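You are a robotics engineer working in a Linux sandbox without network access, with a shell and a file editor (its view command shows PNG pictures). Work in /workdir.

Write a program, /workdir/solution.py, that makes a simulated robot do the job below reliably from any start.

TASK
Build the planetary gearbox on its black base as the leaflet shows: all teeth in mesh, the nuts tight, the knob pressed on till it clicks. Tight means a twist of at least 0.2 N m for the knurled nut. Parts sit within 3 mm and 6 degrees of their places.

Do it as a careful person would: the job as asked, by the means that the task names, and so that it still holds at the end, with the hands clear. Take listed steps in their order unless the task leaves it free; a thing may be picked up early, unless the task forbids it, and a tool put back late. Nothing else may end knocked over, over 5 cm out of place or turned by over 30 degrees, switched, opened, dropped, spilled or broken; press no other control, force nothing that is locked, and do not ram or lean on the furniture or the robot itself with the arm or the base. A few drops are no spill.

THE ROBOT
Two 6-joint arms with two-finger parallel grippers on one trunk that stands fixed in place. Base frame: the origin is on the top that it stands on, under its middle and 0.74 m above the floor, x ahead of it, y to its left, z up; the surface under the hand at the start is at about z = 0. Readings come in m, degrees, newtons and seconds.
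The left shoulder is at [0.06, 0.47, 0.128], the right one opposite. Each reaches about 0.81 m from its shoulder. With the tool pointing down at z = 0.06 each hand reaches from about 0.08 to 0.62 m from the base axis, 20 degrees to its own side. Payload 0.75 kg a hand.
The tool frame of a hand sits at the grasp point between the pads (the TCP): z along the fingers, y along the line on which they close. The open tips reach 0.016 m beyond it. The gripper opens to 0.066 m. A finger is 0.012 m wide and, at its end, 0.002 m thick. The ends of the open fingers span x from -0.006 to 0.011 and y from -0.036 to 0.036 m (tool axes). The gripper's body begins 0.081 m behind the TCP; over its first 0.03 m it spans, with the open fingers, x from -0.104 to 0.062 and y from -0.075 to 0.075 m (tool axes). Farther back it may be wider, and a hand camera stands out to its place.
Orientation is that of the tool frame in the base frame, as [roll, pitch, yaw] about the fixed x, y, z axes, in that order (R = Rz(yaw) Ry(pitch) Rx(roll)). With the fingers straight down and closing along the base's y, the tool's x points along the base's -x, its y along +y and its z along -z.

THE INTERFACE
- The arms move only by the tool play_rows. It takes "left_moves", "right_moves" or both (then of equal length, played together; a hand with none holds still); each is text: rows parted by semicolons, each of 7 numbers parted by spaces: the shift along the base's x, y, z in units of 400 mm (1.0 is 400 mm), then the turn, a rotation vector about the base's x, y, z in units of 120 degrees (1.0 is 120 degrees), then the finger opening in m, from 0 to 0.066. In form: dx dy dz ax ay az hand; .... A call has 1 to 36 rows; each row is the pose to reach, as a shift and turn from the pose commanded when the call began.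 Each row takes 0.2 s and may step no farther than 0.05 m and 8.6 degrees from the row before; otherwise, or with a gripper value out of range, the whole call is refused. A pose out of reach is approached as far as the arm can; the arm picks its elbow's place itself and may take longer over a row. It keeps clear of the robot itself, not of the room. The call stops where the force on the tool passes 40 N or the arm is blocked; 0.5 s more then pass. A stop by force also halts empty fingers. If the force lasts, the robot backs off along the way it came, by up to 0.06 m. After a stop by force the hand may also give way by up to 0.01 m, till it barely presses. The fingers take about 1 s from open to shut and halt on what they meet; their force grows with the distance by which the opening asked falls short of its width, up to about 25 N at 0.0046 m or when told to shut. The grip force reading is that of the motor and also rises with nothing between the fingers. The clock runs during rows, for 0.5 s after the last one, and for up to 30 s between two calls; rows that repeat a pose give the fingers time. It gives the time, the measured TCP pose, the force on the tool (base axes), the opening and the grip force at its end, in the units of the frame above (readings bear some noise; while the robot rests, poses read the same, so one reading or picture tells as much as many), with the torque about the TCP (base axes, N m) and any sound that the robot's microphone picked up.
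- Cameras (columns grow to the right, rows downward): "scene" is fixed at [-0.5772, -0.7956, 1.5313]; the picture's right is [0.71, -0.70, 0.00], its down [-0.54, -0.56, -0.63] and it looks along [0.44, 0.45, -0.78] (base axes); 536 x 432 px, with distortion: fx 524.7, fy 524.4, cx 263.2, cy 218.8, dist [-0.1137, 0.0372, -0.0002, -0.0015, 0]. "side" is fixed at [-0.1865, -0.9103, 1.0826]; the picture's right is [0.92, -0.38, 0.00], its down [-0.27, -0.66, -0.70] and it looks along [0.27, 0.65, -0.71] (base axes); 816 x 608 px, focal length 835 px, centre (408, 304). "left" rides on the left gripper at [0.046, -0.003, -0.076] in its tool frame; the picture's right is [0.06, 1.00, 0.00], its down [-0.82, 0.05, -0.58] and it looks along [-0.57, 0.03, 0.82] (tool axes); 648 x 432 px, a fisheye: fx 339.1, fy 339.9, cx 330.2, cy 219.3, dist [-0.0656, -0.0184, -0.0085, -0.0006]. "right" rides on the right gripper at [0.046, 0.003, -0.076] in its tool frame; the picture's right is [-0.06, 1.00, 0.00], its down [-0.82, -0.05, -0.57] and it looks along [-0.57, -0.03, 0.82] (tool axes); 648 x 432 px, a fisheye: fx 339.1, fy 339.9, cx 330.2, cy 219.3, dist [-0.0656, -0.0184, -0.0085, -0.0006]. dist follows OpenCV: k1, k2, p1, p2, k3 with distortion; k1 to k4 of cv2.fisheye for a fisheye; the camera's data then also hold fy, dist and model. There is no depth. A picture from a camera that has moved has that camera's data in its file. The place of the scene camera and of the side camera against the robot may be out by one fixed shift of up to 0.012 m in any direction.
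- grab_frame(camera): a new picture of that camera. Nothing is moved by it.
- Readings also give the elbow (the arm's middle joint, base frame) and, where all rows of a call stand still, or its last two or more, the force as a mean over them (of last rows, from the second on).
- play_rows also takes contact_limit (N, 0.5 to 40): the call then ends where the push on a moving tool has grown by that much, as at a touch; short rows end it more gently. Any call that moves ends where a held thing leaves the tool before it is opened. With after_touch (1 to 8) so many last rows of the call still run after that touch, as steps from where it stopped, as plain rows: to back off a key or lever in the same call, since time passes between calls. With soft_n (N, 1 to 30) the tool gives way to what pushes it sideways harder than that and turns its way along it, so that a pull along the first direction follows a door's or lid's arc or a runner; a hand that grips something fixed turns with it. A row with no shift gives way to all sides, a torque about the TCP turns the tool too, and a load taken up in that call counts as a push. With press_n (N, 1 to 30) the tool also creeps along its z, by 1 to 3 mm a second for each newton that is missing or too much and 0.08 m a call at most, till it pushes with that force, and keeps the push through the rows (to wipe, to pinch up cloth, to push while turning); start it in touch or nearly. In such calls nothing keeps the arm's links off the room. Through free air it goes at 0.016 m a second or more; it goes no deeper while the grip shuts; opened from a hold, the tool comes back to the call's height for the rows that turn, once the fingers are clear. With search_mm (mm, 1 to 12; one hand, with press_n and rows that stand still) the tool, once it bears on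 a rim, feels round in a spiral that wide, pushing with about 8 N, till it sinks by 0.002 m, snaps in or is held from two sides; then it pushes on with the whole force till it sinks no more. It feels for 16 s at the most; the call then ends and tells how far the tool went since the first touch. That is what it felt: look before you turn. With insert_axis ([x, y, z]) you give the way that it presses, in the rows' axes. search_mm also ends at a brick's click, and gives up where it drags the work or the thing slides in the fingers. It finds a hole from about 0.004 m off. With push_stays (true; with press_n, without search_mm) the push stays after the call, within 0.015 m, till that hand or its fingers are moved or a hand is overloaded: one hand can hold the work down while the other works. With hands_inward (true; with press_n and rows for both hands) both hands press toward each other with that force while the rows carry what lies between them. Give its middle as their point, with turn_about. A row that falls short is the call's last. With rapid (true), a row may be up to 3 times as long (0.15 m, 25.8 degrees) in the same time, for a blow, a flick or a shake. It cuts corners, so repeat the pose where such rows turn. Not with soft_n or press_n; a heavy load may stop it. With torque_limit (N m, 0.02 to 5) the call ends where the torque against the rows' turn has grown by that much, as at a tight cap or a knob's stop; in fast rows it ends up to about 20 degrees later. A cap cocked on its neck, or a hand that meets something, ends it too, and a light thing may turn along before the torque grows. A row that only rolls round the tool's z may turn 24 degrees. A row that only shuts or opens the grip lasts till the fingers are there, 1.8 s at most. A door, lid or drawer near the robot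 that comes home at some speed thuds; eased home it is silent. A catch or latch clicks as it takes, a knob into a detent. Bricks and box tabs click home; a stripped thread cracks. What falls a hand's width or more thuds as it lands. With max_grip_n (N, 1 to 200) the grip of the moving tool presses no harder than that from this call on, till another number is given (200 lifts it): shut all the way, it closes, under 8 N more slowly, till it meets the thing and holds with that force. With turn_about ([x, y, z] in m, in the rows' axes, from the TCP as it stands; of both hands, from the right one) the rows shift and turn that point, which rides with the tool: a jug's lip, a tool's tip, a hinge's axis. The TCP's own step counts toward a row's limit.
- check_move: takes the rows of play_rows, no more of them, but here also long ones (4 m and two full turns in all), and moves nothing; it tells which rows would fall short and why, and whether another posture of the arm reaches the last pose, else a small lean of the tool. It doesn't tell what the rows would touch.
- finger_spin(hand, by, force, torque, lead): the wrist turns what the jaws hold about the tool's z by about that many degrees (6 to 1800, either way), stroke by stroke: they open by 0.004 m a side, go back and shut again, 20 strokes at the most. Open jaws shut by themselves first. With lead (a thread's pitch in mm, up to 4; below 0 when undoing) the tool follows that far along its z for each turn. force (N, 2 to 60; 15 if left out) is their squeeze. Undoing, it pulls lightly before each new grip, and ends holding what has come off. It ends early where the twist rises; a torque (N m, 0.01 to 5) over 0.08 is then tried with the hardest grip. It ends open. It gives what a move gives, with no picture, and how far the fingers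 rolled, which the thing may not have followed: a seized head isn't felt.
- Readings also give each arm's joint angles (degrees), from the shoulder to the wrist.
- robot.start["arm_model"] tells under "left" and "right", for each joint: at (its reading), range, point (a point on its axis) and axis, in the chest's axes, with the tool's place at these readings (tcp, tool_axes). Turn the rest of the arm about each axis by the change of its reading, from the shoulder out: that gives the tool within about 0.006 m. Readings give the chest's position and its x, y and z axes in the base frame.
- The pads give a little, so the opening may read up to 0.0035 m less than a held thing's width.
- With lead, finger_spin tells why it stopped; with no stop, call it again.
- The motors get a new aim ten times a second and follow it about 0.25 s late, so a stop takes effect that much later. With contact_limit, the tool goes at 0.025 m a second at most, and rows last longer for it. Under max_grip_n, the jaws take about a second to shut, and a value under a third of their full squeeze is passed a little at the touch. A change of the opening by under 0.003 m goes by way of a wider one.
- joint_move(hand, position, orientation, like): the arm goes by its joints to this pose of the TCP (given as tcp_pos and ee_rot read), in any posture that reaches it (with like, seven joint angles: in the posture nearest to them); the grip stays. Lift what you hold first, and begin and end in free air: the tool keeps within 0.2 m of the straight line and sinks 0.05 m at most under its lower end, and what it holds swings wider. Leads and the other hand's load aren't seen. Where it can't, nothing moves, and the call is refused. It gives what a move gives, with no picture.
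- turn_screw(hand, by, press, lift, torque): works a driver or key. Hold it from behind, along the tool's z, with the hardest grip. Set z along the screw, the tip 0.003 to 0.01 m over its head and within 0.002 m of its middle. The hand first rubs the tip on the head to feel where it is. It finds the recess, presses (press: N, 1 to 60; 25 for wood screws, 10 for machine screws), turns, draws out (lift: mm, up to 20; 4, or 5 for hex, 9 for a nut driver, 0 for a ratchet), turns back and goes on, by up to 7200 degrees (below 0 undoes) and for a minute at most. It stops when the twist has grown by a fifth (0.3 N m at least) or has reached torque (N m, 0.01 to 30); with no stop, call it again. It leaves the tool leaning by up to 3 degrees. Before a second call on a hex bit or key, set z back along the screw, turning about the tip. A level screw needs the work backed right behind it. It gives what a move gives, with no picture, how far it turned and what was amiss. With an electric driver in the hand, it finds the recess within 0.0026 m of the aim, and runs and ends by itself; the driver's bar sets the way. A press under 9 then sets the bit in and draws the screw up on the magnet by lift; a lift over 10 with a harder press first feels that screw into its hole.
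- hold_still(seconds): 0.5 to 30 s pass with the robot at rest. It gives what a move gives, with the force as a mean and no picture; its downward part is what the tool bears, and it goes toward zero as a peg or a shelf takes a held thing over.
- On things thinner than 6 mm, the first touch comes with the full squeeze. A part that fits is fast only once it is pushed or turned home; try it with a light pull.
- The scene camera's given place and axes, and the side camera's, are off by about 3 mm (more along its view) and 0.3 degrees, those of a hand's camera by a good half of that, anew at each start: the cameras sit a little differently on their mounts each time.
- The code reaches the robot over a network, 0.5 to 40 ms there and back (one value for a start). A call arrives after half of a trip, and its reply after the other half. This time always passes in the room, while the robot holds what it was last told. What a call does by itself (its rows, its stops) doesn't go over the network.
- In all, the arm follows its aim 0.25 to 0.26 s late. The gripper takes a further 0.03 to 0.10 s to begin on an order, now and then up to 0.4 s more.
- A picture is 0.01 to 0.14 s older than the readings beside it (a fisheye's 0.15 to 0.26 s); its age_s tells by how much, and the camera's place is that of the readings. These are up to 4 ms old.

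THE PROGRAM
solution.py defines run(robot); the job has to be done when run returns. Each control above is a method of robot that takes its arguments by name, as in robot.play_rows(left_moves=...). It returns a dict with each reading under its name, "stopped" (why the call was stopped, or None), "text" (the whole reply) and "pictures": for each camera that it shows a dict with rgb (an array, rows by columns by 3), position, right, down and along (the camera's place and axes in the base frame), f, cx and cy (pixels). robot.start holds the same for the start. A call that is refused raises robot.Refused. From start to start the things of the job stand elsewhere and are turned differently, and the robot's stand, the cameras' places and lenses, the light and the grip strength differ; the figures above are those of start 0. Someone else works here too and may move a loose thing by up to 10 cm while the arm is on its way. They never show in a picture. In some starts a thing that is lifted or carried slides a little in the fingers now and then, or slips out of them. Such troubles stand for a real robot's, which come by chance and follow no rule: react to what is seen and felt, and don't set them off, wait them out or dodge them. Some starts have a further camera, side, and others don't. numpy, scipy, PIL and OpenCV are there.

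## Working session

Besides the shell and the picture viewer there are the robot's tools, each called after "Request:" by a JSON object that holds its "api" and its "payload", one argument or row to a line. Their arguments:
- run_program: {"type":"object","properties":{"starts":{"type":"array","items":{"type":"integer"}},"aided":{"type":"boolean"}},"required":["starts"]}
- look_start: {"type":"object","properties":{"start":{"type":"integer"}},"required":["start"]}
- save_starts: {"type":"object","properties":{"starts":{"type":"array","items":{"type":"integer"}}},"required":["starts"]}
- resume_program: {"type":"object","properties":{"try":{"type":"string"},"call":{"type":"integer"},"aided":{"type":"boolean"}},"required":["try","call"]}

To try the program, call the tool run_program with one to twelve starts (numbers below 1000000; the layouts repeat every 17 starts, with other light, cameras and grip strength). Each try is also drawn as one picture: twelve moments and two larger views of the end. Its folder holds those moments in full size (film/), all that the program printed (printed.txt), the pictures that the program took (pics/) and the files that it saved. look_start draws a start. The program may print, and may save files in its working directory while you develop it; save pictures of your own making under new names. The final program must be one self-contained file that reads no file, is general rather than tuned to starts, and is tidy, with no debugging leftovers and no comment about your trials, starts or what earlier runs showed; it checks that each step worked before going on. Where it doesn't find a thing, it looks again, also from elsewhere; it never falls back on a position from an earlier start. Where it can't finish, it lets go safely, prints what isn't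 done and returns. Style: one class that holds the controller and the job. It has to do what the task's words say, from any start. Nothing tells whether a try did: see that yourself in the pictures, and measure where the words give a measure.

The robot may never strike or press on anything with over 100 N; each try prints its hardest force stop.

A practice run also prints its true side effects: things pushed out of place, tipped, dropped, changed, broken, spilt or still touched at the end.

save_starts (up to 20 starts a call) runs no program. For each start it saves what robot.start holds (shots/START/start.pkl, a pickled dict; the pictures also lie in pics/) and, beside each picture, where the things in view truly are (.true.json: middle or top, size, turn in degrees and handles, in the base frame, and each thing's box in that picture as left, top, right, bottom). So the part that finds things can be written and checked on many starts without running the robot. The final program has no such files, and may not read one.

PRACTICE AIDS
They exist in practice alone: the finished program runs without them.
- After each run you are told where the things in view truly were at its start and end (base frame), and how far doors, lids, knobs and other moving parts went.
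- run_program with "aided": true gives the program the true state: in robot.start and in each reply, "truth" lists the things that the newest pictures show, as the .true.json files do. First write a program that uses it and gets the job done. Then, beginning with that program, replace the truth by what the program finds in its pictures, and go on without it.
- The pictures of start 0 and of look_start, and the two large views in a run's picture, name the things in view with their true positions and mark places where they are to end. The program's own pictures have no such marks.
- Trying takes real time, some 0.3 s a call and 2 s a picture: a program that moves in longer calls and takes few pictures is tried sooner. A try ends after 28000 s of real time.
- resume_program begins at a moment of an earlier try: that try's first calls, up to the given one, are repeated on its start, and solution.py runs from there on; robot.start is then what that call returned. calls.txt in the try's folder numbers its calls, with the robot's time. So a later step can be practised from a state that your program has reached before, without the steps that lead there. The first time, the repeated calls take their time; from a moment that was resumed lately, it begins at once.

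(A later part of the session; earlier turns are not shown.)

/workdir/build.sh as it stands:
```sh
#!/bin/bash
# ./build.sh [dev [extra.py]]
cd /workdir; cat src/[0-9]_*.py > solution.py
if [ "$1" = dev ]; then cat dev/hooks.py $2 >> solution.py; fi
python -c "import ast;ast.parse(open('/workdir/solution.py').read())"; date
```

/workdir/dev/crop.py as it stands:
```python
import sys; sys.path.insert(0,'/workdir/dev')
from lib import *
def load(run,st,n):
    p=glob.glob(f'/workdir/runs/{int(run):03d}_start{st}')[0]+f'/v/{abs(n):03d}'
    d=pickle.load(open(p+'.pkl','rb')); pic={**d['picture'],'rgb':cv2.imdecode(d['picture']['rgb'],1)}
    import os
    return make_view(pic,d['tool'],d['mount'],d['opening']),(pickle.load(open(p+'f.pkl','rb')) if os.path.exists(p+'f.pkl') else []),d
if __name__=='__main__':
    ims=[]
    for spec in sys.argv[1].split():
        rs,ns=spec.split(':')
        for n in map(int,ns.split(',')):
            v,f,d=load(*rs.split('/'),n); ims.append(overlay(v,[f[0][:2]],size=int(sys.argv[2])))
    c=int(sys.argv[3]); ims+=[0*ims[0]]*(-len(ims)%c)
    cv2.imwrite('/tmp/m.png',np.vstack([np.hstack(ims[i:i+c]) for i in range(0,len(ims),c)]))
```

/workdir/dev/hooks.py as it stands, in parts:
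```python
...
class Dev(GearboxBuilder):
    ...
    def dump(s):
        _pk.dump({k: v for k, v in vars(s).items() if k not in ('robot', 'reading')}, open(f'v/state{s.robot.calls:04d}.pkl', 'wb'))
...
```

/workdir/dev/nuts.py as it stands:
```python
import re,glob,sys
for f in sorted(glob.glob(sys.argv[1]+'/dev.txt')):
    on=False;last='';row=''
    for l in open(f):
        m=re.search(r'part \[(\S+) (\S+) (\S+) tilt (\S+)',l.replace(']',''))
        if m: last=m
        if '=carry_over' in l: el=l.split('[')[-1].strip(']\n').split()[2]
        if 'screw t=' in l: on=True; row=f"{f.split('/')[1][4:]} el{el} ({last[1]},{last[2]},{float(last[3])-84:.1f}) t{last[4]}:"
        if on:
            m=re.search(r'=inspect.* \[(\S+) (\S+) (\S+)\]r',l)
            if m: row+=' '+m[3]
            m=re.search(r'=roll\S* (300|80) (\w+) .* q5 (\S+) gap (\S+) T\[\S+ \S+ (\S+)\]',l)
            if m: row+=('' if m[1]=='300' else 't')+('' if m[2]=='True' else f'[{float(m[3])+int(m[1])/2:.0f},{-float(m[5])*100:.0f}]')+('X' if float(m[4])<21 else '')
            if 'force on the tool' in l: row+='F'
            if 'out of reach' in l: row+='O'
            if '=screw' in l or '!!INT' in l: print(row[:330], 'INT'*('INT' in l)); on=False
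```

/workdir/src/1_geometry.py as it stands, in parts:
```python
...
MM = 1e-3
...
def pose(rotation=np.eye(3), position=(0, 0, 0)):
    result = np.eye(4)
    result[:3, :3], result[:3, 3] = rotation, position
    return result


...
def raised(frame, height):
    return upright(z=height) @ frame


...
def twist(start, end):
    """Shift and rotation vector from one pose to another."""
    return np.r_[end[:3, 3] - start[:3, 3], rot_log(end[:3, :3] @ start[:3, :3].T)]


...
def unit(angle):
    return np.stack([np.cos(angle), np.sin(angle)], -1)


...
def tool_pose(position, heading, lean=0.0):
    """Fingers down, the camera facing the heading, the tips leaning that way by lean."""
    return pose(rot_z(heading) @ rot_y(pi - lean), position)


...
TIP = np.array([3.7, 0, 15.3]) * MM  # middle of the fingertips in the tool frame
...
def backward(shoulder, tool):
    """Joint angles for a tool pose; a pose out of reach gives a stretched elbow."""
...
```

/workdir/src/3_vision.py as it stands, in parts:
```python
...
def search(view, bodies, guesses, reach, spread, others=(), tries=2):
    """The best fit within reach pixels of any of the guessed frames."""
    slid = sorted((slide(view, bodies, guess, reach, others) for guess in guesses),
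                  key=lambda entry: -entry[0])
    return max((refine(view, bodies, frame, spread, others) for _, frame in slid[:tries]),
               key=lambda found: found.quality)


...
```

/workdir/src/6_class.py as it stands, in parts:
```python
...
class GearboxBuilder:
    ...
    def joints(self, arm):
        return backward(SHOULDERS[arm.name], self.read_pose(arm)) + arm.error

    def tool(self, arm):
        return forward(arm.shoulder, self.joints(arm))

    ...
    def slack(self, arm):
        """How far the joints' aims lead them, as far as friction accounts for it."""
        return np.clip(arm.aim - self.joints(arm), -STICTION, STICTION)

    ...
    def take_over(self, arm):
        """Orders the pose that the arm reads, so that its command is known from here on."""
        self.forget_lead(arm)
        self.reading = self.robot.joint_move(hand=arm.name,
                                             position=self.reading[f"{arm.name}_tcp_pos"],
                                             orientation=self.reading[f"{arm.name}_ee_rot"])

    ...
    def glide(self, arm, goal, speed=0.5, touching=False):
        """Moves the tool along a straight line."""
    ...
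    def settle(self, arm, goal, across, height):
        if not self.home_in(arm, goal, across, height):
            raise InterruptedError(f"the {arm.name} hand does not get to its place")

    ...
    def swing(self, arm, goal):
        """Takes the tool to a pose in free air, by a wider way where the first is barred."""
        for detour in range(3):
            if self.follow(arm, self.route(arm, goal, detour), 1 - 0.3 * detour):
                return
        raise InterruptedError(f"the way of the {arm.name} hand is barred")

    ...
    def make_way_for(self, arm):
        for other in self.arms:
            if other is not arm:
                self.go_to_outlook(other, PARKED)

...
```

View /tmp/m.png

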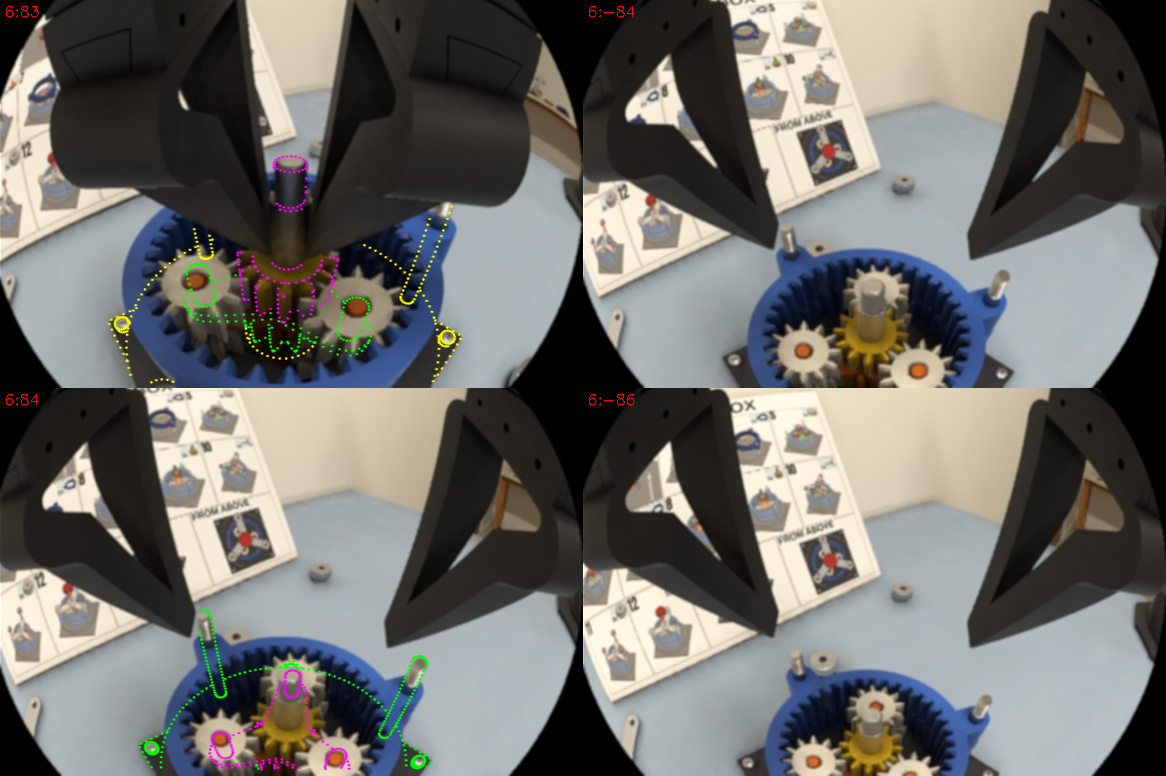

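```bash
cd /workdir && sed -n '62,76p' runs/021_start16/calls.txt | cut -c1-260; sed -n '/fit_part t=774/,/=plan right/p' runs/021_start15/dev.txt | cut -c1-150; sed -n '/fit_part t=177/,/=inspect/p' runs/021_start15/dev.txt | awk '/^ *\. /{n++; if(n%2)next} {print}' | cut -c1-150; sed -i 's/300|80/300|100/' dev/nuts.py; python dev/nuts.py 'runs/021_*' | cut -c1-330
```

```text
62 89.7 s play_rows
63 90.8 s play_rows
64 92.0 s play_rows
65 93.0 s hold_still
66 93.0 s grab_frame
67 94.5 s play_rows
68 95.7 s play_rows
69 96.8 s play_rows
70 98.0 s play_rows
71 99.1 s play_rows
72 100.2 s play_rows
73 101.4 s play_rows
74 102.5 s play_rows
75 104.4 s play_rows
76 106.3 s play_rows
 fit_part t=774 c=620 nut
  =plan left cost 3 from [220.7 110.5] lean 0 q [-65  19 106   0  54 -19] tilt0 True
  pick t=774 c=620 left nut
   =sight_loose #99 q0.64/191 [0.6 -0.6 -0.1]r[0.0 -0.0 -0.2] z-0.1 tilt0
   =sight_loose #100 q0.45/173 [0.2 0.4 0.1]r[0.0 0.0 -4.0] z0.1 tilt0
   =settle[5] [0.1 -0.5 -0.3]r[-0.1 -0.1 0.0]
   =fingers[1] 16.0 -> 25.1 29.6N
   =sight_held #101 q0.47/128 [-0.7 0.1 -0.0]r[-0.0 -0.2 0.1] gap 25.1
  =carry_over[1] [-55  18  80   0  79   4]
  insert t=797 c=639 left nut
   =sight_held #102 q0.51/142 [0.0 -0.0 0.0]r[-0.0 -0.2 0.0] gap 25.1
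   =sight_stack #102 q0.57/1542 [0.5 0.5 -0.0]r[0.5 0.0 -0.0] part [-29.0 54.4 125.1] tilt 0.9
   =sight_held #103 q0.49/137 [-0.0 -0.0 -0.0]r[0.0 -0.2 0.1] gap 25.1
   =sight_stack #103 q0.58/1490 [-0.1 0.1 0.3]r[-0.1 -0.1 0.1] part [-32.4 56.6 109.4] tilt 0.1
   lower t=804 c=647 left
    . [2.4 -1.0 22.0] p [-1.7 1.3 -2.7] F [-0.5 -0.2 4.5]
    . [0.8 -0.1 18.4] p [-0.2 -0.2 0.0] F [5.9 -8.2 3.1]
    . [-0.7 -0.2 13.8] p [-0.3 -0.2 -0.0] F [-0.3 1.6 2.2]
    . [-1.0 -0.1 13.0] p [0.7 -0.1 -2.2] F [2.5 -3.5 16.3]
    . [-0.5 -1.1 10.4] p [1.1 0.9 -2.5] F [2.8 -5.6 16.6]
    . [-0.7 -1.0 9.5] p [1.8 1.7 -4.1] F [2.4 -6.5 15.6]
    . [1.5 -0.9 3.3] p [0.5 1.3 -1.1] F [2.4 -5.7 12.4]
    . [1.5 -0.9 3.3] p [0.0 0.0 -0.0] F [-3.2 2.7 6.3]
   =sight_held #104 q0.48/136 [-1.3 0.2 -0.8]r[-0.5 -2.3 0.8] gap 25.0
   =sight_stack #104 q0.62/1583 [0.3 -0.1 -0.1]r[0.0 -0.0 -0.0] part [-30.2 54.2 88.2] tilt 2.6
   =sight_held #105 q0.42/107 [3.5 -0.3 1.0]r[-0.3 10.3 0.6] gap 23.2
   =sight_stack #105 q0.62/1467 [-0.3 0.2 0.2]r[0.1 0.0 -0.0] part [-34.1 60.4 96.6] tilt 9.0
   !! play_rows 823.6 stopped in row 4 (left hand): the arm was blocked
   !! play_rows 830.4 stopped in row 4 (left hand): the held thing left the tool
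   !!INT settle 830.4 the nut is not between the fingers
  let_go t=830 c=669 left
  =look_for[3] kn nu? nu? nu?
  =plan right cost 21 from [487.9 -22.7] lean 16 q [46 49 52  0 61  2] tilt0 True
 fit_part t=177 c=131 ring
  =plan left cost 1 from [422.5 386.6] lean 0 q [ -5  16 107   0  55  15] tilt0 True
  pick t=177 c=131 left ring
   =sight_loose #15 q0.08/124 [-13.7 -4.2 0.1]r[-0.0 0.0 48.8] z0.2 tilt0
   !!INT pick 183.5 the ring is not where it was
  let_go t=184 c=135 left
  =look_for[3] co kn mi nu nu? nu? nu? pl pl pl pl pl pl ri ri su
  =plan left cost 1 from [483.7 379.8] lean 0 q [-5 26 91  0 62 15] tilt0 True
  pick t=191 c=141 left ring
   =sight_loose #17 q0.64/1150 [-0.2 -0.2 0.8]r[-0.0 0.0 0.1] z1.1 tilt0
   =sight_loose #18 q0.64/1234 [0.0 0.2 -0.1]r[0.0 0.0 0.1] z1.1 tilt0
   =settle[3] [-0.1 0.0 0.0]r[0.0 0.2 0.2]
   =fingers[1] 3.3 -> 12.4 27.3N
   =sight_held #19 q0.67/1025 [0.4 0.2 0.1]r[-0.4 -0.0 -1.6] gap 12.2
  =carry_over[1] [-50  26  67   0  85 -24]
  insert t=212 c=157 left ring
   =sight_held #20 q0.29/440 [-0.9 4.8 -0.0]r[-1.2 1.4 1.3] gap 11.3
   =sight_rotor #20 q0.76/427 [0.0 0.3 17.5]r[-0.0 -0.0 -177.7]
   =sight_stack #20 q0.79/593 [-0.5 0.0 -0.1]r[-0.0 0.2 0.0] part [-0.5 3.9 118.5] tilt 1.3
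   lower t=213 c=159 left
    . [1.7 -0.2 75.0] p [-0.7 -0.4 -0.0] F [11.5 -11.8 3.2]
    . [1.7 -0.2 74.9] p [-1.2 -0.1 -2.9] F [-2.1 6.0 1.4]
    . [1.6 -0.2 74.8] p [-1.3 -0.1 -2.8] F [3.7 -0.2 10.2]
    . [1.9 0.5 73.5] p [-1.7 -0.5 -2.6] F [10.1 -6.0 19.3]
    . [2.5 1.0 71.3] p [-1.9 -1.5 -1.5] F [11.3 -5.7 20.9]
    . [2.2 0.5 69.5] p [-6.5 -2.6 -4.6] F [10.6 -0.2 19.3]
    . [1.2 0.6 69.4] p [-7.3 -3.5 -4.8] F [10.9 0.8 16.9]
    . [-16.7 -4.2 52.2] p [10.4 5.2 4.7] F [4.7 -8.6 6.6]
    . [-9.8 2.4 21.1] p [12.2 4.9 1.4] F [0.4 -4.9 17.5]
    !! play_rows 237.7 stopped in row 3 (left hand): the force on the tool passed its limit at 40 N
    . [-9.3 2.0 21.6] p [0.0 0.0 0.0] F [1.4 -1.0 6.8]
   =sight_held #21 q0.25/390 [-1.2 -2.8 -0.1]r[0.4 -1.8 0.0] gap 13.9
   =sight_rotor #21 q0.63/333 [-0.2 -0.8 17.5]r[-0.0 -0.0 -178.5]
   =sight_stack #21 q0.56/385 [0.8 -0.1 0.7]r[-0.3 -0.2 -0.2] part [-9.6 -1.5 51.7] tilt 1.1
   =sight_held #22 q0.48/699 [1.8 -1.9 5.5]r[2.9 -0.4 0.0] gap 11.5
   =sight_rotor #22 q0.78/422 [-0.2 -0.4 17.5]r[-0.0 -0.0 -179.4]
   =sight_stack #22 q0.68/634 [-0.4 -0.2 -0.6]r[0.1 -0.0 0.2] part [-12.8 -4.0 96.1] tilt 2.8
   =sight_held #23 q0.49/749 [1.4 -0.1 0.0]r[-1.4 0.4 -1.6] gap 11.5
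   =sight_rotor #23 q0.77/443 [0.0 -0.2 17.5]r[-0.0 -0.0 -179.3]
   =sight_stack #23 q0.79/552 [-0.5 0.2 -0.1]r[0.7 0.3 0.1] part [1.3 2.1 110.5] tilt 1.2
   lower t=246 c=188 left
    . [0.2 0.8 73.1] p [0.2 -0.3 -0.3] F [2.2 -2.2 3.0]
    . [1.6 -1.2 67.7] p [-1.4 -0.1 -1.3] F [5.8 -6.1 10.2]
    . [2.4 -2.0 64.0] p [-4.9 3.4 -3.1] F [14.6 -16.5 12.8]
    . [2.5 -1.8 63.6] p [-8.4 5.9 -3.5] F [25.4 -27.5 5.4]
    . [2.1 -1.3 63.4] p [-9.1 5.1 -6.5] F [8.9 -9.1 3.0]
    !! play_rows 260.0 stopped in row 3 (left hand): the force on the tool passed its limit at 40 N
    . [2.0 -1.4 63.5] p [0.0 0.0 0.0] F [3.0 -3.3 2.4]
   =sight_held #24 q0.69/1010 [1.8 0.2 -0.8]r[4.0 4.3 -2.5] gap 11.6
   =sight_rotor #24 q0.79/465 [-0.0 -0.1 17.5]r[-0.0 -0.0 -179.3]
   =sight_stack #24 q0.77/587 [0.3 -0.2 0.2]r[-0.1 -0.1 0.0] part [-0.4 -1.6 97.6] tilt 5.6
   =sight_held #25 q0.67/1021 [0.1 -0.1 0.0]r[-3.5 -1.6 0.0] gap 11.5
   =sight_rotor #25 q0.77/434 [-0.0 -0.2 17.5]r[-0.0 -0.0 -179.3]
   =sight_stack #25 q0.77/579 [-0.1 0.2 0.0]r[0.0 -0.0 -0.0] part [0.0 -0.7 106.3] tilt 2.6
   lower t=264 c=205 left
    . [0.2 0.3 64.6] p [-1.3 0.5 5.3] F [12.7 -15.5 1.0]
    . [-0.5 0.5 54.8] p [-0.1 0.3 -0.5] F [-7.2 9.2 -3.4]
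    . [-0.3 0.5 39.3] p [-0.3 0.1 -1.4] F [1.8 -2.4 3.9]
    . [-0.3 0.3 24.7] p [0.1 0.3 -1.6] F [0.9 -0.7 3.9]
    . [0.1 0.3 10.7] p [-0.2 -0.0 -1.8] F [1.8 -2.8 5.0]
    . [0.2 0.5 2.1] p [-0.5 -0.1 -3.0] F [0.5 0.5 4.1]
    . [-0.4 0.7 0.2] p [-0.0 0.0 -0.0] F [-2.6 4.4 0.7]
   =sight_held #26 q0.64/983 [0.1 -0.0 -0.1]r[0.2 -0.5 -0.2] gap 11.5
   =sight_rotor #26 q0.72/514 [-0.2 -0.5 17.5]r[-0.0 -0.0 -179.2]
   =sight_stack #26 q0.70/477 [0.2 0.0 -0.1]r[-0.1 0.1 0.1] part [-0.4 0.4 30.6] tilt 0.4
  =insert[64] True
  inspect t=289 c=224 left ring
   =sight_rotor #27 q0.80/493 [0.1 -0.5 17.5]r[-0.0 -0.0 -179.1]
   =sight_stack #27 q0.67/1816 [-0.4 -0.2 0.4]r[-0.3 -0.1 -0.1]
  =inspect[2] #27 q0.67/1102 [-0.1 0.1 0.4]r[-0.1 0.2 -0.1]
start11 el65 (65.4,0.1,5.7) t0.3: 7.1 5.9 4.7 3.7 2.7 1.5 0.5 -0.4[117,11] -0.7t[28,11] -0.9t[31,13] 
start11 el59 (-33.0,56.4,6.3) t0.5: 5.6 4.8 3.5 2.6 1.8 0.6 -0.2 -0.8[48,15] -0.9t[21,3] -0.9t[16,16] 
start11 el95 (-32.2,-56.1,6.8) t0.2: 6.8 5.9 4.7 3.6 2.6 1.6 0.4 -0.5[79,21] -0.9t[33,14] -0.9t[34,18] 
start15 el76 (-30.8,-54.6,5.3) t1.0: 6.0 4.4 3.4 2.0 1.3 0.5 -1.3 -2.1[62,23] -0.7t[26,8] -0.5t[29,3] 
start15 el81 (-31.4,55.8,7.2) t0.4: INT
start16 el77 (-32.0,-55.8,7.2) t0.2: 6.2 5.2 4.0 3.1 2.1 0.6 -0.5 -1.7[23,21] -0.7t[28,11] -0.6t[31,10] 
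start16 el60 (-32.6,57.2,6.4) t0.2: 5.9 4.5 3.6 2.7 1.6 0.8 -0.4 -0.8[43,11] -0.7t[66,13] -0.2t[22,17] 
start16 el29 (65.2,0.5,7.4) t0.7: 5.8 4.0 3.3 2.3 1.4 0.1 -1.2 -2.4[4,14] -0.5t[28,2] -0.2t[30,20] 
start18 el46 (-31.4,-55.7,5.3) t0.2: 5.7 4.6 3.8 2.6 1.5 0.3 -0.7 -1.7[28,11] -1.3t[24,11] -1.0t[36,10] 
start18 el42 (65.3,0.5,6.5) t0.9: 6.6 5.3 4.3 3.3 2.3 1.1 0.4[256,15] -0.8t[46,13] -0.9t[3,19] 
start18 el43 (-32.8,56.7,6.8) t0.4: 6.5 5.2 4.1 3.2 2.3 1.0 0.1[273,14] -0.5t[50,11] -0.7t[12,9] 
start23 el67 (-31.7,-55.4,6.2) t0.2: 6.2 5.1 4.0 3.3 1.7 1.0 -0.5 -1.5[4,9] -1.4t[34,3] -1.2t[38,8] 
start23 el48 (-31.7,57.5,5.3) t0.3: 5.4 4.6 3.7 2.6 1.5 0.4 -0.7 -1.1[81,12] -0.2t[60,7] -0.2t[15,16] 
start23 el49 (65.7,0.9,6.7) t0.6: 7.3t 6.8t 6.5t 6.1t 5.9t 5.5t 5.0t 5.0t 4.6t 4.2t 3.9t 3.8t 3.3t 3.0t 2.7t 2.3t 2.1t 1.8t 1.5t 1.3t 0.8t 0.6t 0.2t -0.1t -0.4t[32,22] -0.4t[41,11] -0.3t[44,27] 
start9 el78 (-31.8,-55.3,7.0) t0.5: 6.3 5.4 4.5 3.2 2.3 1.2 0.1 -1.3[119,7] -0.7t[16,11] -0.8t[22,7] 
start9 el49 (65.8,1.3,7.1) t0.3: 4.8 4.0 2.9 1.8 0.6 -0.5 -1.4 -1.8[53,19] 0.3t[12,10] 0.2t[13,21] 
start9 el52 (-33.6,56.5,4.6) t4.6: 6.0 5.1 4.4 3.5 2.3 1.5 0.2 -1.0[92,14] -1.6t[31,8] -1.4t[34,8] 
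```

```bash
cd /workdir && cat > dev/settles.py <<'EOF'
import glob,re,sys,numpy as np,collections
c=collections.Counter()
for f in sorted(sum([glob.glob(f'/workdir/runs/{a}/dev.txt') for a in sys.argv[1:]],[])):
    plan=''
    for l in open(f):
        if '=plan' in l: plan=l.split('from')[1].strip()
        m=re.search(r'=settle(?:\[(\d+)\])? \[(.*?)\]',l)
        if m:
            n=int(m[1] or 0); e=np.array(m[2].split(),float); c[n]+=1
            if n>=8: print(f.split('/')[-2],n,e,plan[:60])
print(sorted(c.items()))
EOF
python dev/settles.py '019_*' '021_*'; cat dev/held.py | head -30; cat dev/t_held.py
```

```text
019_start12 8 [ 1.3 -0.7  4.8] [491.8 -18.5] lean -24 q [ -44   52   48  -14   58 -141]
019_start12 8 [-1.1 -0.1 -3.1] [495.5 -18.8] lean 24 q [46 46 60 -2 49  5]
019_start12 8 [-0.6 -1.9 -2.3] [61.7 -186.1] lean 0 q [ 88   0 130   0  49   6]
019_start15 8 [-0.4 -1.2 -1.8] [482.7 -79.5] lean -16 q [ 39  39  70  10  56 141]
019_start15 8 [1.7 0.1 2.5] [488.3 -22.7] lean 24 q [46 43 66  0 46  1]
019_start18 8 [-0.2  0.2  2. ] [478.0 77.5] lean -8 q [ -40   47   54   -6   73 -122]
019_start18 8 [1.3 1.9 2. ] [395.1 -59.6] lean 0 q [ 51  41  65   0  72 -23]
019_start18 8 [0.7 2.2 3. ] [491.7 -15.7] lean 24 q [46 45 62 -1 47  2]
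019_start23 8 [ 0.2  1.3 -2.4] [461.0 -53.6] lean 16 q [45 41 67  0 54  0]
019_start3 8 [-0.5 -0.  -1.1] [485.7 -27.1] lean 24 q [ 39  53  44  21  69 -63]
019_start3 8 [-0.6 -1.2  0.4] [290.1 72.3] lean -24 q [  75   47   59  -24   65 -104]
019_start5 8 [0.3 0.6 1.2] [241.6 2.4] lean 0 q [68 36 74  0 68 64]
019_start5 8 [-0.   0.7 -0.1] [289.4 82.6] lean 16 q [-59  17 107   0  39   0]
019_start8 8 [ 0.2 -2.6 -1.6] [482.4 -40.8] lean 16 q [ 41  50  51  12  67 -52]
019_start9 8 [1.  0.2 2.2] [556.0 -373.5] lean 0 q [  8  46  55   0  77 -47]
021_start15 8 [-0.8  1.   1.7] [488.9 45.2] lean 16 q [-40  52  47 -12  70  53] tilt0 True
021_start16 8 [-0.4 -2.7 -5.7] [248.9 90.9] lean 8 q [72 51 48 -1 72 12] tilt0 True
021_start18 8 [ 0.1  2.  -1.6] [234.3 -6.3] lean 0 q [-69  36  72   0  70 -70] tilt0 True
021_start23 8 [0.4 0.1 4. ] [461.6 -54.1] lean 16 q [45 42 66  0 55  0] tilt0 True
021_start9 8 [-0.6 -0.4 -1. ] [175.9 -213.0] lean 0 q [ 64   3 130   0  46   3] tilt0 True
021_start9 8 [0.2 0.6 2.4] [481.1 -56.6] lean -24 q [ 36  51  52  24  68 103] tilt0 Tru
[(0, 72), (1, 55), (2, 70), (3, 53), (4, 30), (5, 15), (6, 13), (7, 6), (8, 21)]
import sys; sys.path.insert(0,'/workdir/dev')
from crop import *
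import re,lib
def sequences(pattern):
    """per pick: kind, run, start, [view numbers of sight_held with phase]"""
    out=[]
    for f in sorted(glob.glob(f'/workdir/runs/{pattern}/dev.txt')):
        run,st=re.search(r'(\d+)_start(\d+)',f).groups()
        for l in open(f):
            if l.startswith(' fit_part'): k=' '.join(l.split()[3:])
            if 'pick t=' in l: out.append(Bag(kind=k,run=run,st=st,held=[],loose=[])); ph='P'
            if 'lower t=' in l: ph='L'
            if 'inspect t=' in l: ph='X'
            m=re.search(r'=sight_(held|loose) #(\d+) q([\d.]+)',l)
            if m and ph!='X' and float(m[3])>.25: getattr(out[-1],m[1]).append((int(m[2]),ph))
    return out
from held import *
import collections
P=pose(position=PINCH); stats=collections.defaultdict(list)
for s in sequences(sys.argv[1]):
    if not s.held or (len(sys.argv)>2 and s.kind not in sys.argv[2]): continue
    arm=Bag(held=load(s.run,s.st,s.held[0][0])[2]['held']); row=''
    if s.kind=='knob' and int(s.run)<20: arm.held.pose=arm.held.pose@upright(z=-.003)
    H0=arm.held.pose
    for n,ph in s.held:
        v,f,d=load(s.run,s.st,n); was=arm.held.pose; a,b=GearboxBuilder.sight_held(None,arm,v)
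        t=twist(np.eye(4),inverse(P)@b.pose@inverse(was)@P); u=twist(np.eye(4),inverse(P)@a.pose@inverse(was)@P)
        if b.quality>a.quality+.05 or a.quality<.27 or abs(u[0])>.002: row+=f' {ph}#{n} {a.quality:.2f}({u[0]*1e3:.0f})/{b.quality:.2f}({t[0]*1e3:.0f},{t[2]*1e3:.0f},r{deg(t[4]):.0f})'+'*'*(arm.held.pose is b.pose)
        if ph=='P': tot=twist(np.eye(4),inverse(P)@arm.held.pose@inverse(H0)@P)
    stats[s.kind].append([tot[0]*1e3,tot[2]*1e3,deg(tot[4]),a.quality])
    if row: print(s.run,s.st,s.kind[:4],row[:200])
for k,x in stats.items(): print(k,np.median(x,0),np.percentile(abs(x-np.median(x,0)),90,axis=0))
```

```bash
cd /workdir && cat > dev/x_home.py <<'EOF'


def _main(d):
    rng = np.random.default_rng(1); rec = []
    for arm in d.arms: d.take_over(arm)
    for arm in d.arms:
        d.make_way_for(arm); s = -np.sign(arm.shoulder[1])
        for r, lean in (0.3, 0), (0.45, 0), (0.55, 8), (0.6, 20):
            h = s * rad(72)
            base = tool_pose(np.r_[arm.shoulder[:2] + r * unit(h), 0.085], h, rad(lean))
            d.swing(arm, raised(base, .08)); d.swing(arm, raised(base, .04))
            for k in range(4):
                goal = pose(position=rng.normal(size=3) * 1.5 * MM) @ base
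                qg = backward(arm.shoulder, goal)
                for attempt in range(7):
                    q0, c0, s0 = d.joints(arm), arm.command.copy(), d.slack(arm)
                    d.glide(arm, goal, 0.3)
                    miss = twist(goal @ pose(position=TIP), d.tool(arm) @ pose(position=TIP))
                    q1 = d.joints(arm)
                    if k == 3: d.reading = d.robot.hold_still(seconds=1)
                    rec.append(dict(arm=arm.name, r=r, k=k, a=attempt, q0=q0, q1=q1, q2=d.joints(arm), qg=qg, dc=arm.command - c0, s0=s0, miss=miss, cmd=arm.command.copy()))
                    if norm(miss[:2]) < 0.8 * MM and abs(miss[2]) < 0.8 * MM: break
            d.swing(arm, raised(base, .1))
    _pk.dump(rec, open('rec.pkl', 'wb'))
EOF
./build.sh dev dev/x_home.py
```

```text
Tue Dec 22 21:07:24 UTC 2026
```

Request:
{"api": "run_program", "payload": {
  "starts": [16,12],
  "aided": true
}}

```text
start 16: the program ran to its end; ended at 234 s after 178 calls; force stops 0; side effects: none; picture: runs/022_start16/film.png
truly, at the start (base frame, m): bronze bush middle [0.242, 0.088, 0.008], turned -66.0 degrees; output carrier middle [0.232, -0.116, 0.017], turned -70.0 degrees; middle carrier middle [0.485, -0.031, 0.019], turned 151.0 degrees; planet gear middle [0.29, 0.235, 0.008], turned -5.0 degrees; planet gear middle [0.177, 0.17, 0.008], turned -98.0 degrees; planet gear middle [0.167, 0.039, 0.008], turned 10.0 degrees; planet gear middle [0.248, -0.217, 0.008], turned -17.0 degrees; planet gear middle [0.464, -0.213, 0.008], turned -24.0 degrees; planet gear middle [0.347, -0.238, 0.008], turned 106.0 degrees; ring gear middle [0.364, 0.393, 0.012], turned -46.0 degrees; ring gear middle [0.277, -0.369, 0.012],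 turned -166.0 degrees; sun gear middle [0.097, -0.101, 0.026], turned 46.0 degrees; gearbox cover middle [0.413, 0.175, 0.009], turned 2.0 degrees; knurled nut middle [0.299, 0.035, 0.008], turned -177.0 degrees; knurled nut middle [0.456, 0.068, 0.008], turned -68.0 degrees; knurled nut middle [0.455, -0.128, 0.008], turned 10.0 degrees
truly, at the end (base frame, m): bronze bush middle [0.242, 0.088, 0.008], turned -66.0 degrees; output carrier middle [0.232, -0.116, 0.017], turned -70.0 degrees; middle carrier middle [0.485, -0.031, 0.019], turned 151.0 degrees; planet gear middle [0.29, 0.235, 0.008], turned -5.0 degrees; planet gear middle [0.177, 0.17, 0.008], turned -98.0 degrees; planet gear middle [0.167, 0.039, 0.008], turned 10.0 degrees; planet gear middle [0.248, -0.217, 0.008], turned -17.0 degrees; planet gear middle [0.464, -0.213, 0.008], turned -24.0 degrees; planet gear middle [0.347, -0.238, 0.008], turned 106.0 degrees; ring gear middle [0.364, 0.393, 0.012], turned -46.0 degrees; ring gear middle [0.277, -0.369, 0.012], turned -166.0 degrees; sun gear middle [0.097, -0.101, 0.026], turned 46.0 degrees; gearbox cover middle [0.413, 0.175, 0.009], turned 2.0 degrees; knurled nut middle [0.299, 0.035, 0.008], turned -177.0 degrees; knurled nut middle [0.456, 0.068, 0.008], turned -68.0 degrees; knurled nut middle [0.455, -0.128, 0.008], turned 10.0 degrees
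built 0 real 98 cpu 1

start 12: the program ran to its end; ended at 281 s after 216 calls; force stops 0; side effects: none; picture: runs/022_start12/film.png
truly, at the start (base frame, m): bronze bush middle [0.282, 0.074, 0.008], turned 171.0 degrees; output carrier middle [0.123, 0.158, 0.017], turned -76.0 degrees; middle carrier middle [0.458, -0.144, 0.019], turned -52.0 degrees; planet gear middle [0.177, 0.324, 0.008], turned -89.0 degrees; planet gear middle [0.187, 0.011, 0.008], turned 154.0 degrees; planet gear middle [0.497, -0.016, 0.008], turned 178.0 degrees; planet gear middle [0.145, -0.343, 0.008], turned 178.0 degrees; planet gear middle [0.125, -0.075, 0.008], turned -15.0 degrees; planet gear middle [0.21, -0.414, 0.008], turned -36.0 degrees; ring gear middle [0.375, 0.39, 0.012], turned -141.0 degrees; ring gear middle [0.399, -0.324, 0.012], turned -152.0 degrees; sun gear middle [0.069, -0.186, 0.026], turned 21.0 degrees; gearbox cover middle [0.436, 0.169, 0.009], turned -16.0 degrees; knurled nut middle [0.37, 0.045, 0.008], turned -94.0 degrees; knurled nut middle [0.267, -0.185, 0.008], turned -87.0 degrees; knurled nut middle [0.655, -0.289, 0.008], turned 126.0 degrees
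truly, at the end (base frame, m): bronze bush middle [0.282, 0.074, 0.008], turned 171.0 degrees; output carrier middle [0.123, 0.158, 0.017], turned -76.0 degrees; middle carrier middle [0.458, -0.144, 0.019], turned -52.0 degrees; planet gear middle [0.177, 0.324, 0.008], turned -89.0 degrees; planet gear middle [0.187, 0.011, 0.008], turned 154.0 degrees; planet gear middle [0.497, -0.016, 0.008], turned 178.0 degrees; planet gear middle [0.145, -0.343, 0.008], turned 178.0 degrees; planet gear middle [0.125, -0.075, 0.008], turned -15.0 degrees; planet gear middle [0.21, -0.414, 0.008], turned -36.0 degrees; ring gear middle [0.375, 0.39, 0.012], turned -141.0 degrees; ring gear middle [0.399, -0.324, 0.012], turned -152.0 degrees; sun gear middle [0.069, -0.186, 0.026], turned 21.0 degrees; gearbox cover middle [0.436, 0.169, 0.009], turned -16.0 degrees; knurled nut middle [0.37, 0.045, 0.008], turned -94.0 degrees; knurled nut middle [0.267, -0.185, 0.008], turned -87.0 degrees; knurled nut middle [0.655, -0.289, 0.008], turned 126.0 degrees
built 0 real 114 cpu 2
```

```bash
cd /workdir && cat > dev/homes.py <<'EOF'
import pickle,glob,sys,numpy as np
np.set_printoptions(suppress=True,linewidth=200,formatter={'float_kind':lambda x:'%5.2f'%x})
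for f in sorted(glob.glob(f'/workdir/runs/{sys.argv[1]}/rec.pkl')):
    R=pickle.load(open(f,'rb')); G={}
    for r in R: G.setdefault((r['arm'],r['r'],r['k']),[]).append(r)
    print(f,[len(g) for g in G.values()]); n=0
    for k,g in G.items():
        if len(g)>=6 and n<int(sys.argv[2]):
            print(k); n+=1
            for r in g: print('  e',np.degrees(r['q0']-r['qg'])[:3],'dc',np.degrees(r['dc'])[:3],'dq',np.degrees(r['q1']-r['q0'])[:3],'lead',np.degrees(r['cmd']-r['q1'])[:3],'creep %.2f'%np.degrees(r['q2']-r['q1'])[1],r['miss'][:3]*1e3)
EOF
python dev/homes.py '022_*' 3
```

```text
/workdir/runs/022_start12/rec.pkl [7, 4, 1, 7, 7, 2, 3, 7, 5, 7, 2, 4, 1, 7, 5, 7, 7, 5, 4, 7, 5, 6, 7, 1, 6, 2, 5, 1, 7, 2, 7, 3]
('left', 0.3, 0)
  e [-0.62 -3.04 -4.77] dc [ 0.62  3.17  4.84] dq [ 0.40  2.99  4.88] lead [ 0.30  0.14  0.12] creep 0.00 [-1.09 -1.52 -0.22]
  e [-0.22 -0.05  0.10] dc [ 0.22  0.05 -0.44] dq [ 0.45  0.21  0.02] lead [ 0.06 -0.02 -0.34] creep 0.00 [ 1.06 -0.58 -1.41]
  e [ 0.23  0.16  0.12] dc [-0.23 -1.90 -0.12] dq [-0.09 -0.07 -0.03] lead [-0.08 -1.86 -0.43] creep 0.00 [ 1.52  1.26 -0.88]
  e [ 0.14  0.10  0.09] dc [-0.14 -0.10 -0.09] dq [-0.01 -0.08 -0.02] lead [-0.20 -1.87 -0.50] creep 0.00 [ 0.34  1.03 -0.38]
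  e [ 0.13  0.02  0.07] dc [-0.13 -0.02 -0.07] dq [-0.08 -0.20 -0.08] lead [-0.25 -1.69 -0.48] creep 0.00 [-0.14  0.05  1.00]
  e [ 0.05 -0.18 -0.01] dc [-0.05  1.90  0.14] dq [-0.30  0.39 -0.05] lead [ 0.00 -0.18 -0.30] creep 0.00 [-0.89 -0.25 -0.78]
  e [-0.25  0.20 -0.06] dc [ 0.25 -1.90  0.28] dq [-0.01 -0.42  0.02] lead [ 0.27 -1.65 -0.05] creep 0.00 [-1.95 -0.88  1.29]
('left', 0.3, 3)
  e [-0.24 -0.08  0.12] dc [ 0.24  0.18 -0.27] dq [ 0.11  0.14 -0.25] lead [ 0.38  0.12 -0.74] creep -0.00 [-0.01 -0.94  0.27]
  e [-0.12  0.06 -0.17] dc [ 0.12 -1.75  0.44] dq [ 0.12  0.07 -0.08] lead [ 0.36 -1.70 -0.18] creep -0.01 [ 0.56 -1.68  0.47]
  e [ 0.00  0.12 -0.27] dc [-0.02 -0.15  0.27] dq [ 0.17 -0.28  0.26] lead [ 0.17 -1.56 -0.15] creep -0.03 [ 1.07 -0.40  0.86]
  e [ 0.18 -0.19  0.03] dc [-0.18  1.90 -0.25] dq [ 0.03  0.12  0.02] lead [-0.06  0.25 -0.46] creep 0.00 [ 0.54  0.90  0.19]
  e [ 0.22 -0.07  0.08] dc [-0.22  0.07 -0.19] dq [-0.20  0.24 -0.05] lead [-0.09  0.08 -0.64] creep 0.05 [ 0.27  0.86 -1.00]
  e [ 0.02  0.22 -0.07] dc [-0.02 -1.90  0.44] dq [-0.08 -0.26  0.06] lead [-0.02 -1.61 -0.16] creep -0.05 [ 0.50 -1.32  0.25]
  e [-0.08 -0.09  0.07] dc [ 0.20  1.90 -0.42] dq [ 0.00  0.29 -0.03] lead [ 0.19  0.05 -0.64] creep 0.02 [-0.26 -0.53 -1.22]
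('left', 0.45, 0)
  e [-0.01 -1.57 -5.13] dc [ 0.02  2.18  5.13] dq [-0.05  2.15  4.83] lead [-0.01 -0.35  0.21] creep 0.00 [-0.06 -0.24 -3.04]
  e [-0.07  0.58 -0.30] dc [ 0.07 -1.90  0.30] dq [ 0.00  0.02  0.27] lead [ 0.05 -2.27  0.23] creep 0.00 [-1.24 -0.17 -4.54]
  e [-0.06  0.60 -0.03] dc [ 0.06 -0.60  0.03] dq [ 0.05 -0.49  0.41] lead [ 0.06 -2.39 -0.15] creep 0.00 [-0.92  1.28 -2.76]
  e [-0.01  0.11  0.39] dc [ 0.01 -0.11 -0.44] dq [ 0.02 -0.21  0.04] lead [ 0.05 -2.29 -0.64] creep 0.00 [-0.67  2.43 -1.35]
  e [ 0.01 -0.09  0.43] dc [-0.06  1.90 -0.43] dq [ 0.08 -0.03 -0.27] lead [-0.09 -0.36 -0.79] creep 0.00 [ 0.88  0.93  0.22]
  e [ 0.09 -0.13  0.16] dc [-0.14  0.13 -0.16] dq [-0.10  0.08 -0.42] lead [-0.14 -0.32 -0.53] creep 0.00 [ 0.68 -0.92  1.61]
  e [-0.00 -0.04 -0.26] dc [ 0.00  0.04  0.44] dq [-0.02  0.04 -0.02] lead [-0.11 -0.31 -0.07] creep 0.00 [ 0.69 -1.45  1.40]
/workdir/runs/022_start16/rec.pkl [3, 3, 2, 4, 4, 4, 7, 2, 7, 2, 7, 4, 1, 5, 7, 3, 3, 1, 1, 1, 5, 5, 3, 5, 6, 7, 7, 1, 7, 3, 2, 4]
('left', 0.45, 2)
  e [ 0.17 -0.01  0.02] dc [-0.27  0.01 -0.05] dq [-0.06  0.14 -0.14] lead [-0.25 -0.48 -0.48] creep 0.00 [ 0.16  1.05 -0.39]
  e [ 0.11  0.13 -0.12] dc [-0.11 -1.90  0.40] dq [-0.13 -0.03  0.00] lead [-0.23 -2.35 -0.08] creep 0.00 [-0.95  1.18 -0.18]
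  e [-0.02  0.10 -0.11] dc [ 0.10 -0.10  0.11] dq [-0.05 -0.23  0.30] lead [-0.08 -2.22 -0.27] creep 0.00 [ 0.07 -0.83  0.06]
  e [-0.07 -0.13  0.19] dc [ 0.10  1.90 -0.44] dq [-0.04  0.01  0.01] lead [ 0.07 -0.33 -0.72] creep 0.00 [ 0.09 -0.83 -0.04]
  e [-0.12 -0.12  0.20] dc [ 0.12  0.12 -0.20] dq [ 0.07  0.12 -0.19] lead [ 0.11 -0.32 -0.72] creep 0.00 [-0.93  0.50  0.00]
  e [-0.04 -0.00  0.01] dc [ 0.04  0.00 -0.01] dq [ 0.10 -0.05  0.07] lead [ 0.05 -0.27 -0.79] creep 0.00 [-0.23  1.00  0.10]
  e [ 0.06 -0.06  0.07] dc [-0.19  0.06 -0.07] dq [-0.00  0.09 -0.20] lead [-0.13 -0.30 -0.66] creep 0.00 [ 0.41  0.19  0.39]
('left', 0.55, 0)
  e [ 0.51 -1.18 -6.06] dc [-0.52  1.45  6.06] dq [-0.47  0.96  7.21] lead [-0.08 -0.14 -0.51] creep 0.00 [-0.21  2.04 -3.94]
  e [ 0.04 -0.22  1.15] dc [-0.04  0.22 -1.15] dq [ 0.01  0.31 -0.69] lead [-0.12 -0.23 -0.97] creep 0.00 [-0.13  1.72 -3.33]
  e [ 0.04  0.08  0.46] dc [-0.04 -1.90 -0.46] dq [-0.04 -0.04 -0.82] lead [-0.12 -2.09 -0.61] creep 0.00 [-0.33 -0.17  1.36]
  e [ 0.00  0.05 -0.36] dc [-0.00 -0.05  0.44] dq [ 0.01 -0.01 -0.05] lead [-0.13 -2.12 -0.12] creep 0.00 [ 0.21 -1.57  1.95]
  e [ 0.01  0.03 -0.41] dc [-0.01 -0.03  0.41] dq [-0.02 -0.12  0.58] lead [-0.13 -2.03 -0.29] creep 0.00 [ 1.10 -0.01  0.06]
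  e [-0.01 -0.09  0.17] dc [ 0.05  1.90 -0.44] dq [-0.04  0.21 -0.17] lead [-0.04 -0.35 -0.55] creep 0.00 [-0.84  1.34 -1.32]
  e [-0.05  0.12 -0.00] dc [ 0.13 -1.90  0.03] dq [ 0.03  0.08 -0.16] lead [ 0.06 -2.33 -0.36] creep 0.00 [-0.22 -0.79 -1.04]
('left', 0.55, 2)
  e [-0.29 -0.95  1.55] dc [ 0.46  2.66 -1.61] dq [ 0.18  0.59 -1.53] lead [ 0.17 -0.59 -0.37] creep 0.00 [-1.64  1.30  3.17]
  e [-0.11 -0.37  0.02] dc [ 0.11  0.37 -0.02] dq [ 0.22  0.21 -0.06] lead [ 0.05 -0.44 -0.32] creep 0.00 [ 0.97  0.32  1.66]
  e [ 0.12 -0.15 -0.04] dc [-0.20  0.15  0.35] dq [ 0.04 -0.01  0.36] lead [-0.18 -0.28 -0.34] creep 0.00 [ 1.37 -0.37  0.06]
  e [ 0.16 -0.16  0.32] dc [-0.16  0.16 -0.35] dq [-0.16  0.31 -0.04] lead [-0.17 -0.42 -0.64] creep 0.00 [ 0.18  1.47 -2.92]
  e [-0.01  0.15  0.27] dc [ 0.05 -1.90 -0.27] dq [-0.05 -0.01 -0.70] lead [-0.08 -2.32 -0.22] creep 0.00 [-0.44 -0.52  0.87]
  e [-0.06  0.14 -0.42] dc [ 0.14 -0.14  0.44] dq [ 0.03  0.00 -0.07] lead [ 0.04 -2.46  0.29] creep 0.00 [-0.16 -1.29  1.26]
  e [-0.03  0.14 -0.49] dc [ 0.03 -0.14  0.49] dq [-0.00 -0.06  0.84] lead [ 0.07 -2.54 -0.06] creep 0.00 [ 0.51  0.26 -2.53]
```

```bash
cd /workdir && for f in runs/0{1,2}*/dev.txt; do n=$(grep -c '^ *pick t' $f); awk -v f=$f -v n=$n '/^ fit_part/{k=$4} /^ *pick t/{ph="pick"} /=sight_held/{if(ph=="pick")ph="carry"} /=carry_over/{ph="over"} /lower t=/{ph="lowered"} /left the tool|not between/{if(NR>last+2) print f,n,k,ph,$0; last=NR}' $f; done | cut -c1-190; echo; for r in 014 015 016 017 018 019 021; do echo $r $(cat runs/${r}_*/dev.txt | grep -c '^ *pick t') $(ls -d runs/${r}_* | wc -l); done; cat dev/slides.py; python dev/slides.py '021_*' 2>&1 | cut -c1-200 | head -30
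```

```text
runs/017_start1/dev.txt 24 ring pick    !!INT pick 169.1 the ring is not between the fingers
runs/017_start1/dev.txt 24 cover carry   !! play_rows 688.1 stopped in row 8 (left hand): the held thing left the tool
runs/017_start1/dev.txt 24 nut pick    !!INT pick 971.7 the nut is not between the fingers
runs/017_start6/dev.txt 17 nut pick    !!INT pick 897.1 the nut is not between the fingers
runs/019_start11/dev.txt 24 nut pick    !!INT pick 1490.7 the nut is not between the fingers
runs/019_start12/dev.txt 18 planet pick    !! play_rows 575.9 stopped in row 2 (left hand): the held thing left the tool
runs/019_start15/dev.txt 16 nut lowered    !! play_rows 1398.3 stopped in row 5 (right hand): the held thing left the tool
runs/019_start15/dev.txt 16 nut lowered    !! play_rows 1450.3 stopped in row 25 (right hand): the held thing left the tool
runs/019_start15/dev.txt 16 nut lowered    !! play_rows 1637.5 stopped in row 13 (right hand): the held thing left the tool
runs/019_start15/dev.txt 16 nut lowered    !! play_rows 1832.9 stopped in row 13 (right hand): the held thing left the tool
runs/019_start18/dev.txt 17 nut lowered    !! play_rows 1295.6 stopped in row 4 (right hand): the held thing left the tool
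runs/019_start18/dev.txt 17 nut lowered    !! play_rows 1375.0 right hand out of reach: row 10 (row 10: the arm is stretched; short by 0.002 m and 14.0 degrees) | stopped in row 10 (right ha
runs/019_start18/dev.txt 17 nut lowered    !! play_rows 1686.5 stopped in row 18 (right hand): the held thing left the tool
runs/019_start18/dev.txt 17 nut lowered    !! play_rows 1718.8 stopped in row 10 (right hand): the held thing left the tool
runs/019_start18/dev.txt 17 nut lowered    !! play_rows 1743.9 stopped in row 14 (right hand): the held thing left the tool
runs/019_start23/dev.txt 16 nut lowered    !! play_rows 1105.1 stopped in row 31 (right hand): the held thing left the tool
runs/019_start8/dev.txt 19 output pick    !!INT pick 135.8 the output carrier is not between the fingers
runs/021_start1/dev.txt 12 planet carry   !! play_rows 617.0 heard: thud | stopped in row 19 (right hand): the held thing left the tool
runs/021_start15/dev.txt 26 nut lowered    !! play_rows 830.4 stopped in row 4 (left hand): the held thing left the tool

014 1 1
015 45 4
016 0 1
017 166 8
018 0 1
019 211 12
021 139 8
import re,glob,sys,numpy as np
for f in sorted(glob.glob(sys.argv[1]+'/dev.txt')):
    row=[];ph=''
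    for l in open(f):
        if l.startswith(' fit_part'): k=l.split()[3][:3]
        if 'pick t=' in l: ph='P'
        if 'insert t=' in l: ph='C'
        if 'lower t=' in l: ph='L'
        if 'not between' in l: row.append(f'{k}{ph}:DROP')
        m=re.search(r'=sight_held #(\d+) q([\d.]+)/(\d+) \[(.*?)\]r\[(.*?)\]',l)
        if m:
            t=np.array(m[4].split(),float);r=np.array(m[5].split(),float)
            if (np.linalg.norm(t)>2.2 or np.linalg.norm(r[:2])>5) and ph!='L': row.append(f'{k}{ph}#{m[1]}q{m[2][1:]}({t[0]:.0f},{t[2]:.0f},r{r[1]:.0f})')
            if ph=='C': ph='I'
    print(f.split('/')[1][1:].replace('_start','/'),' '.join(row))
```

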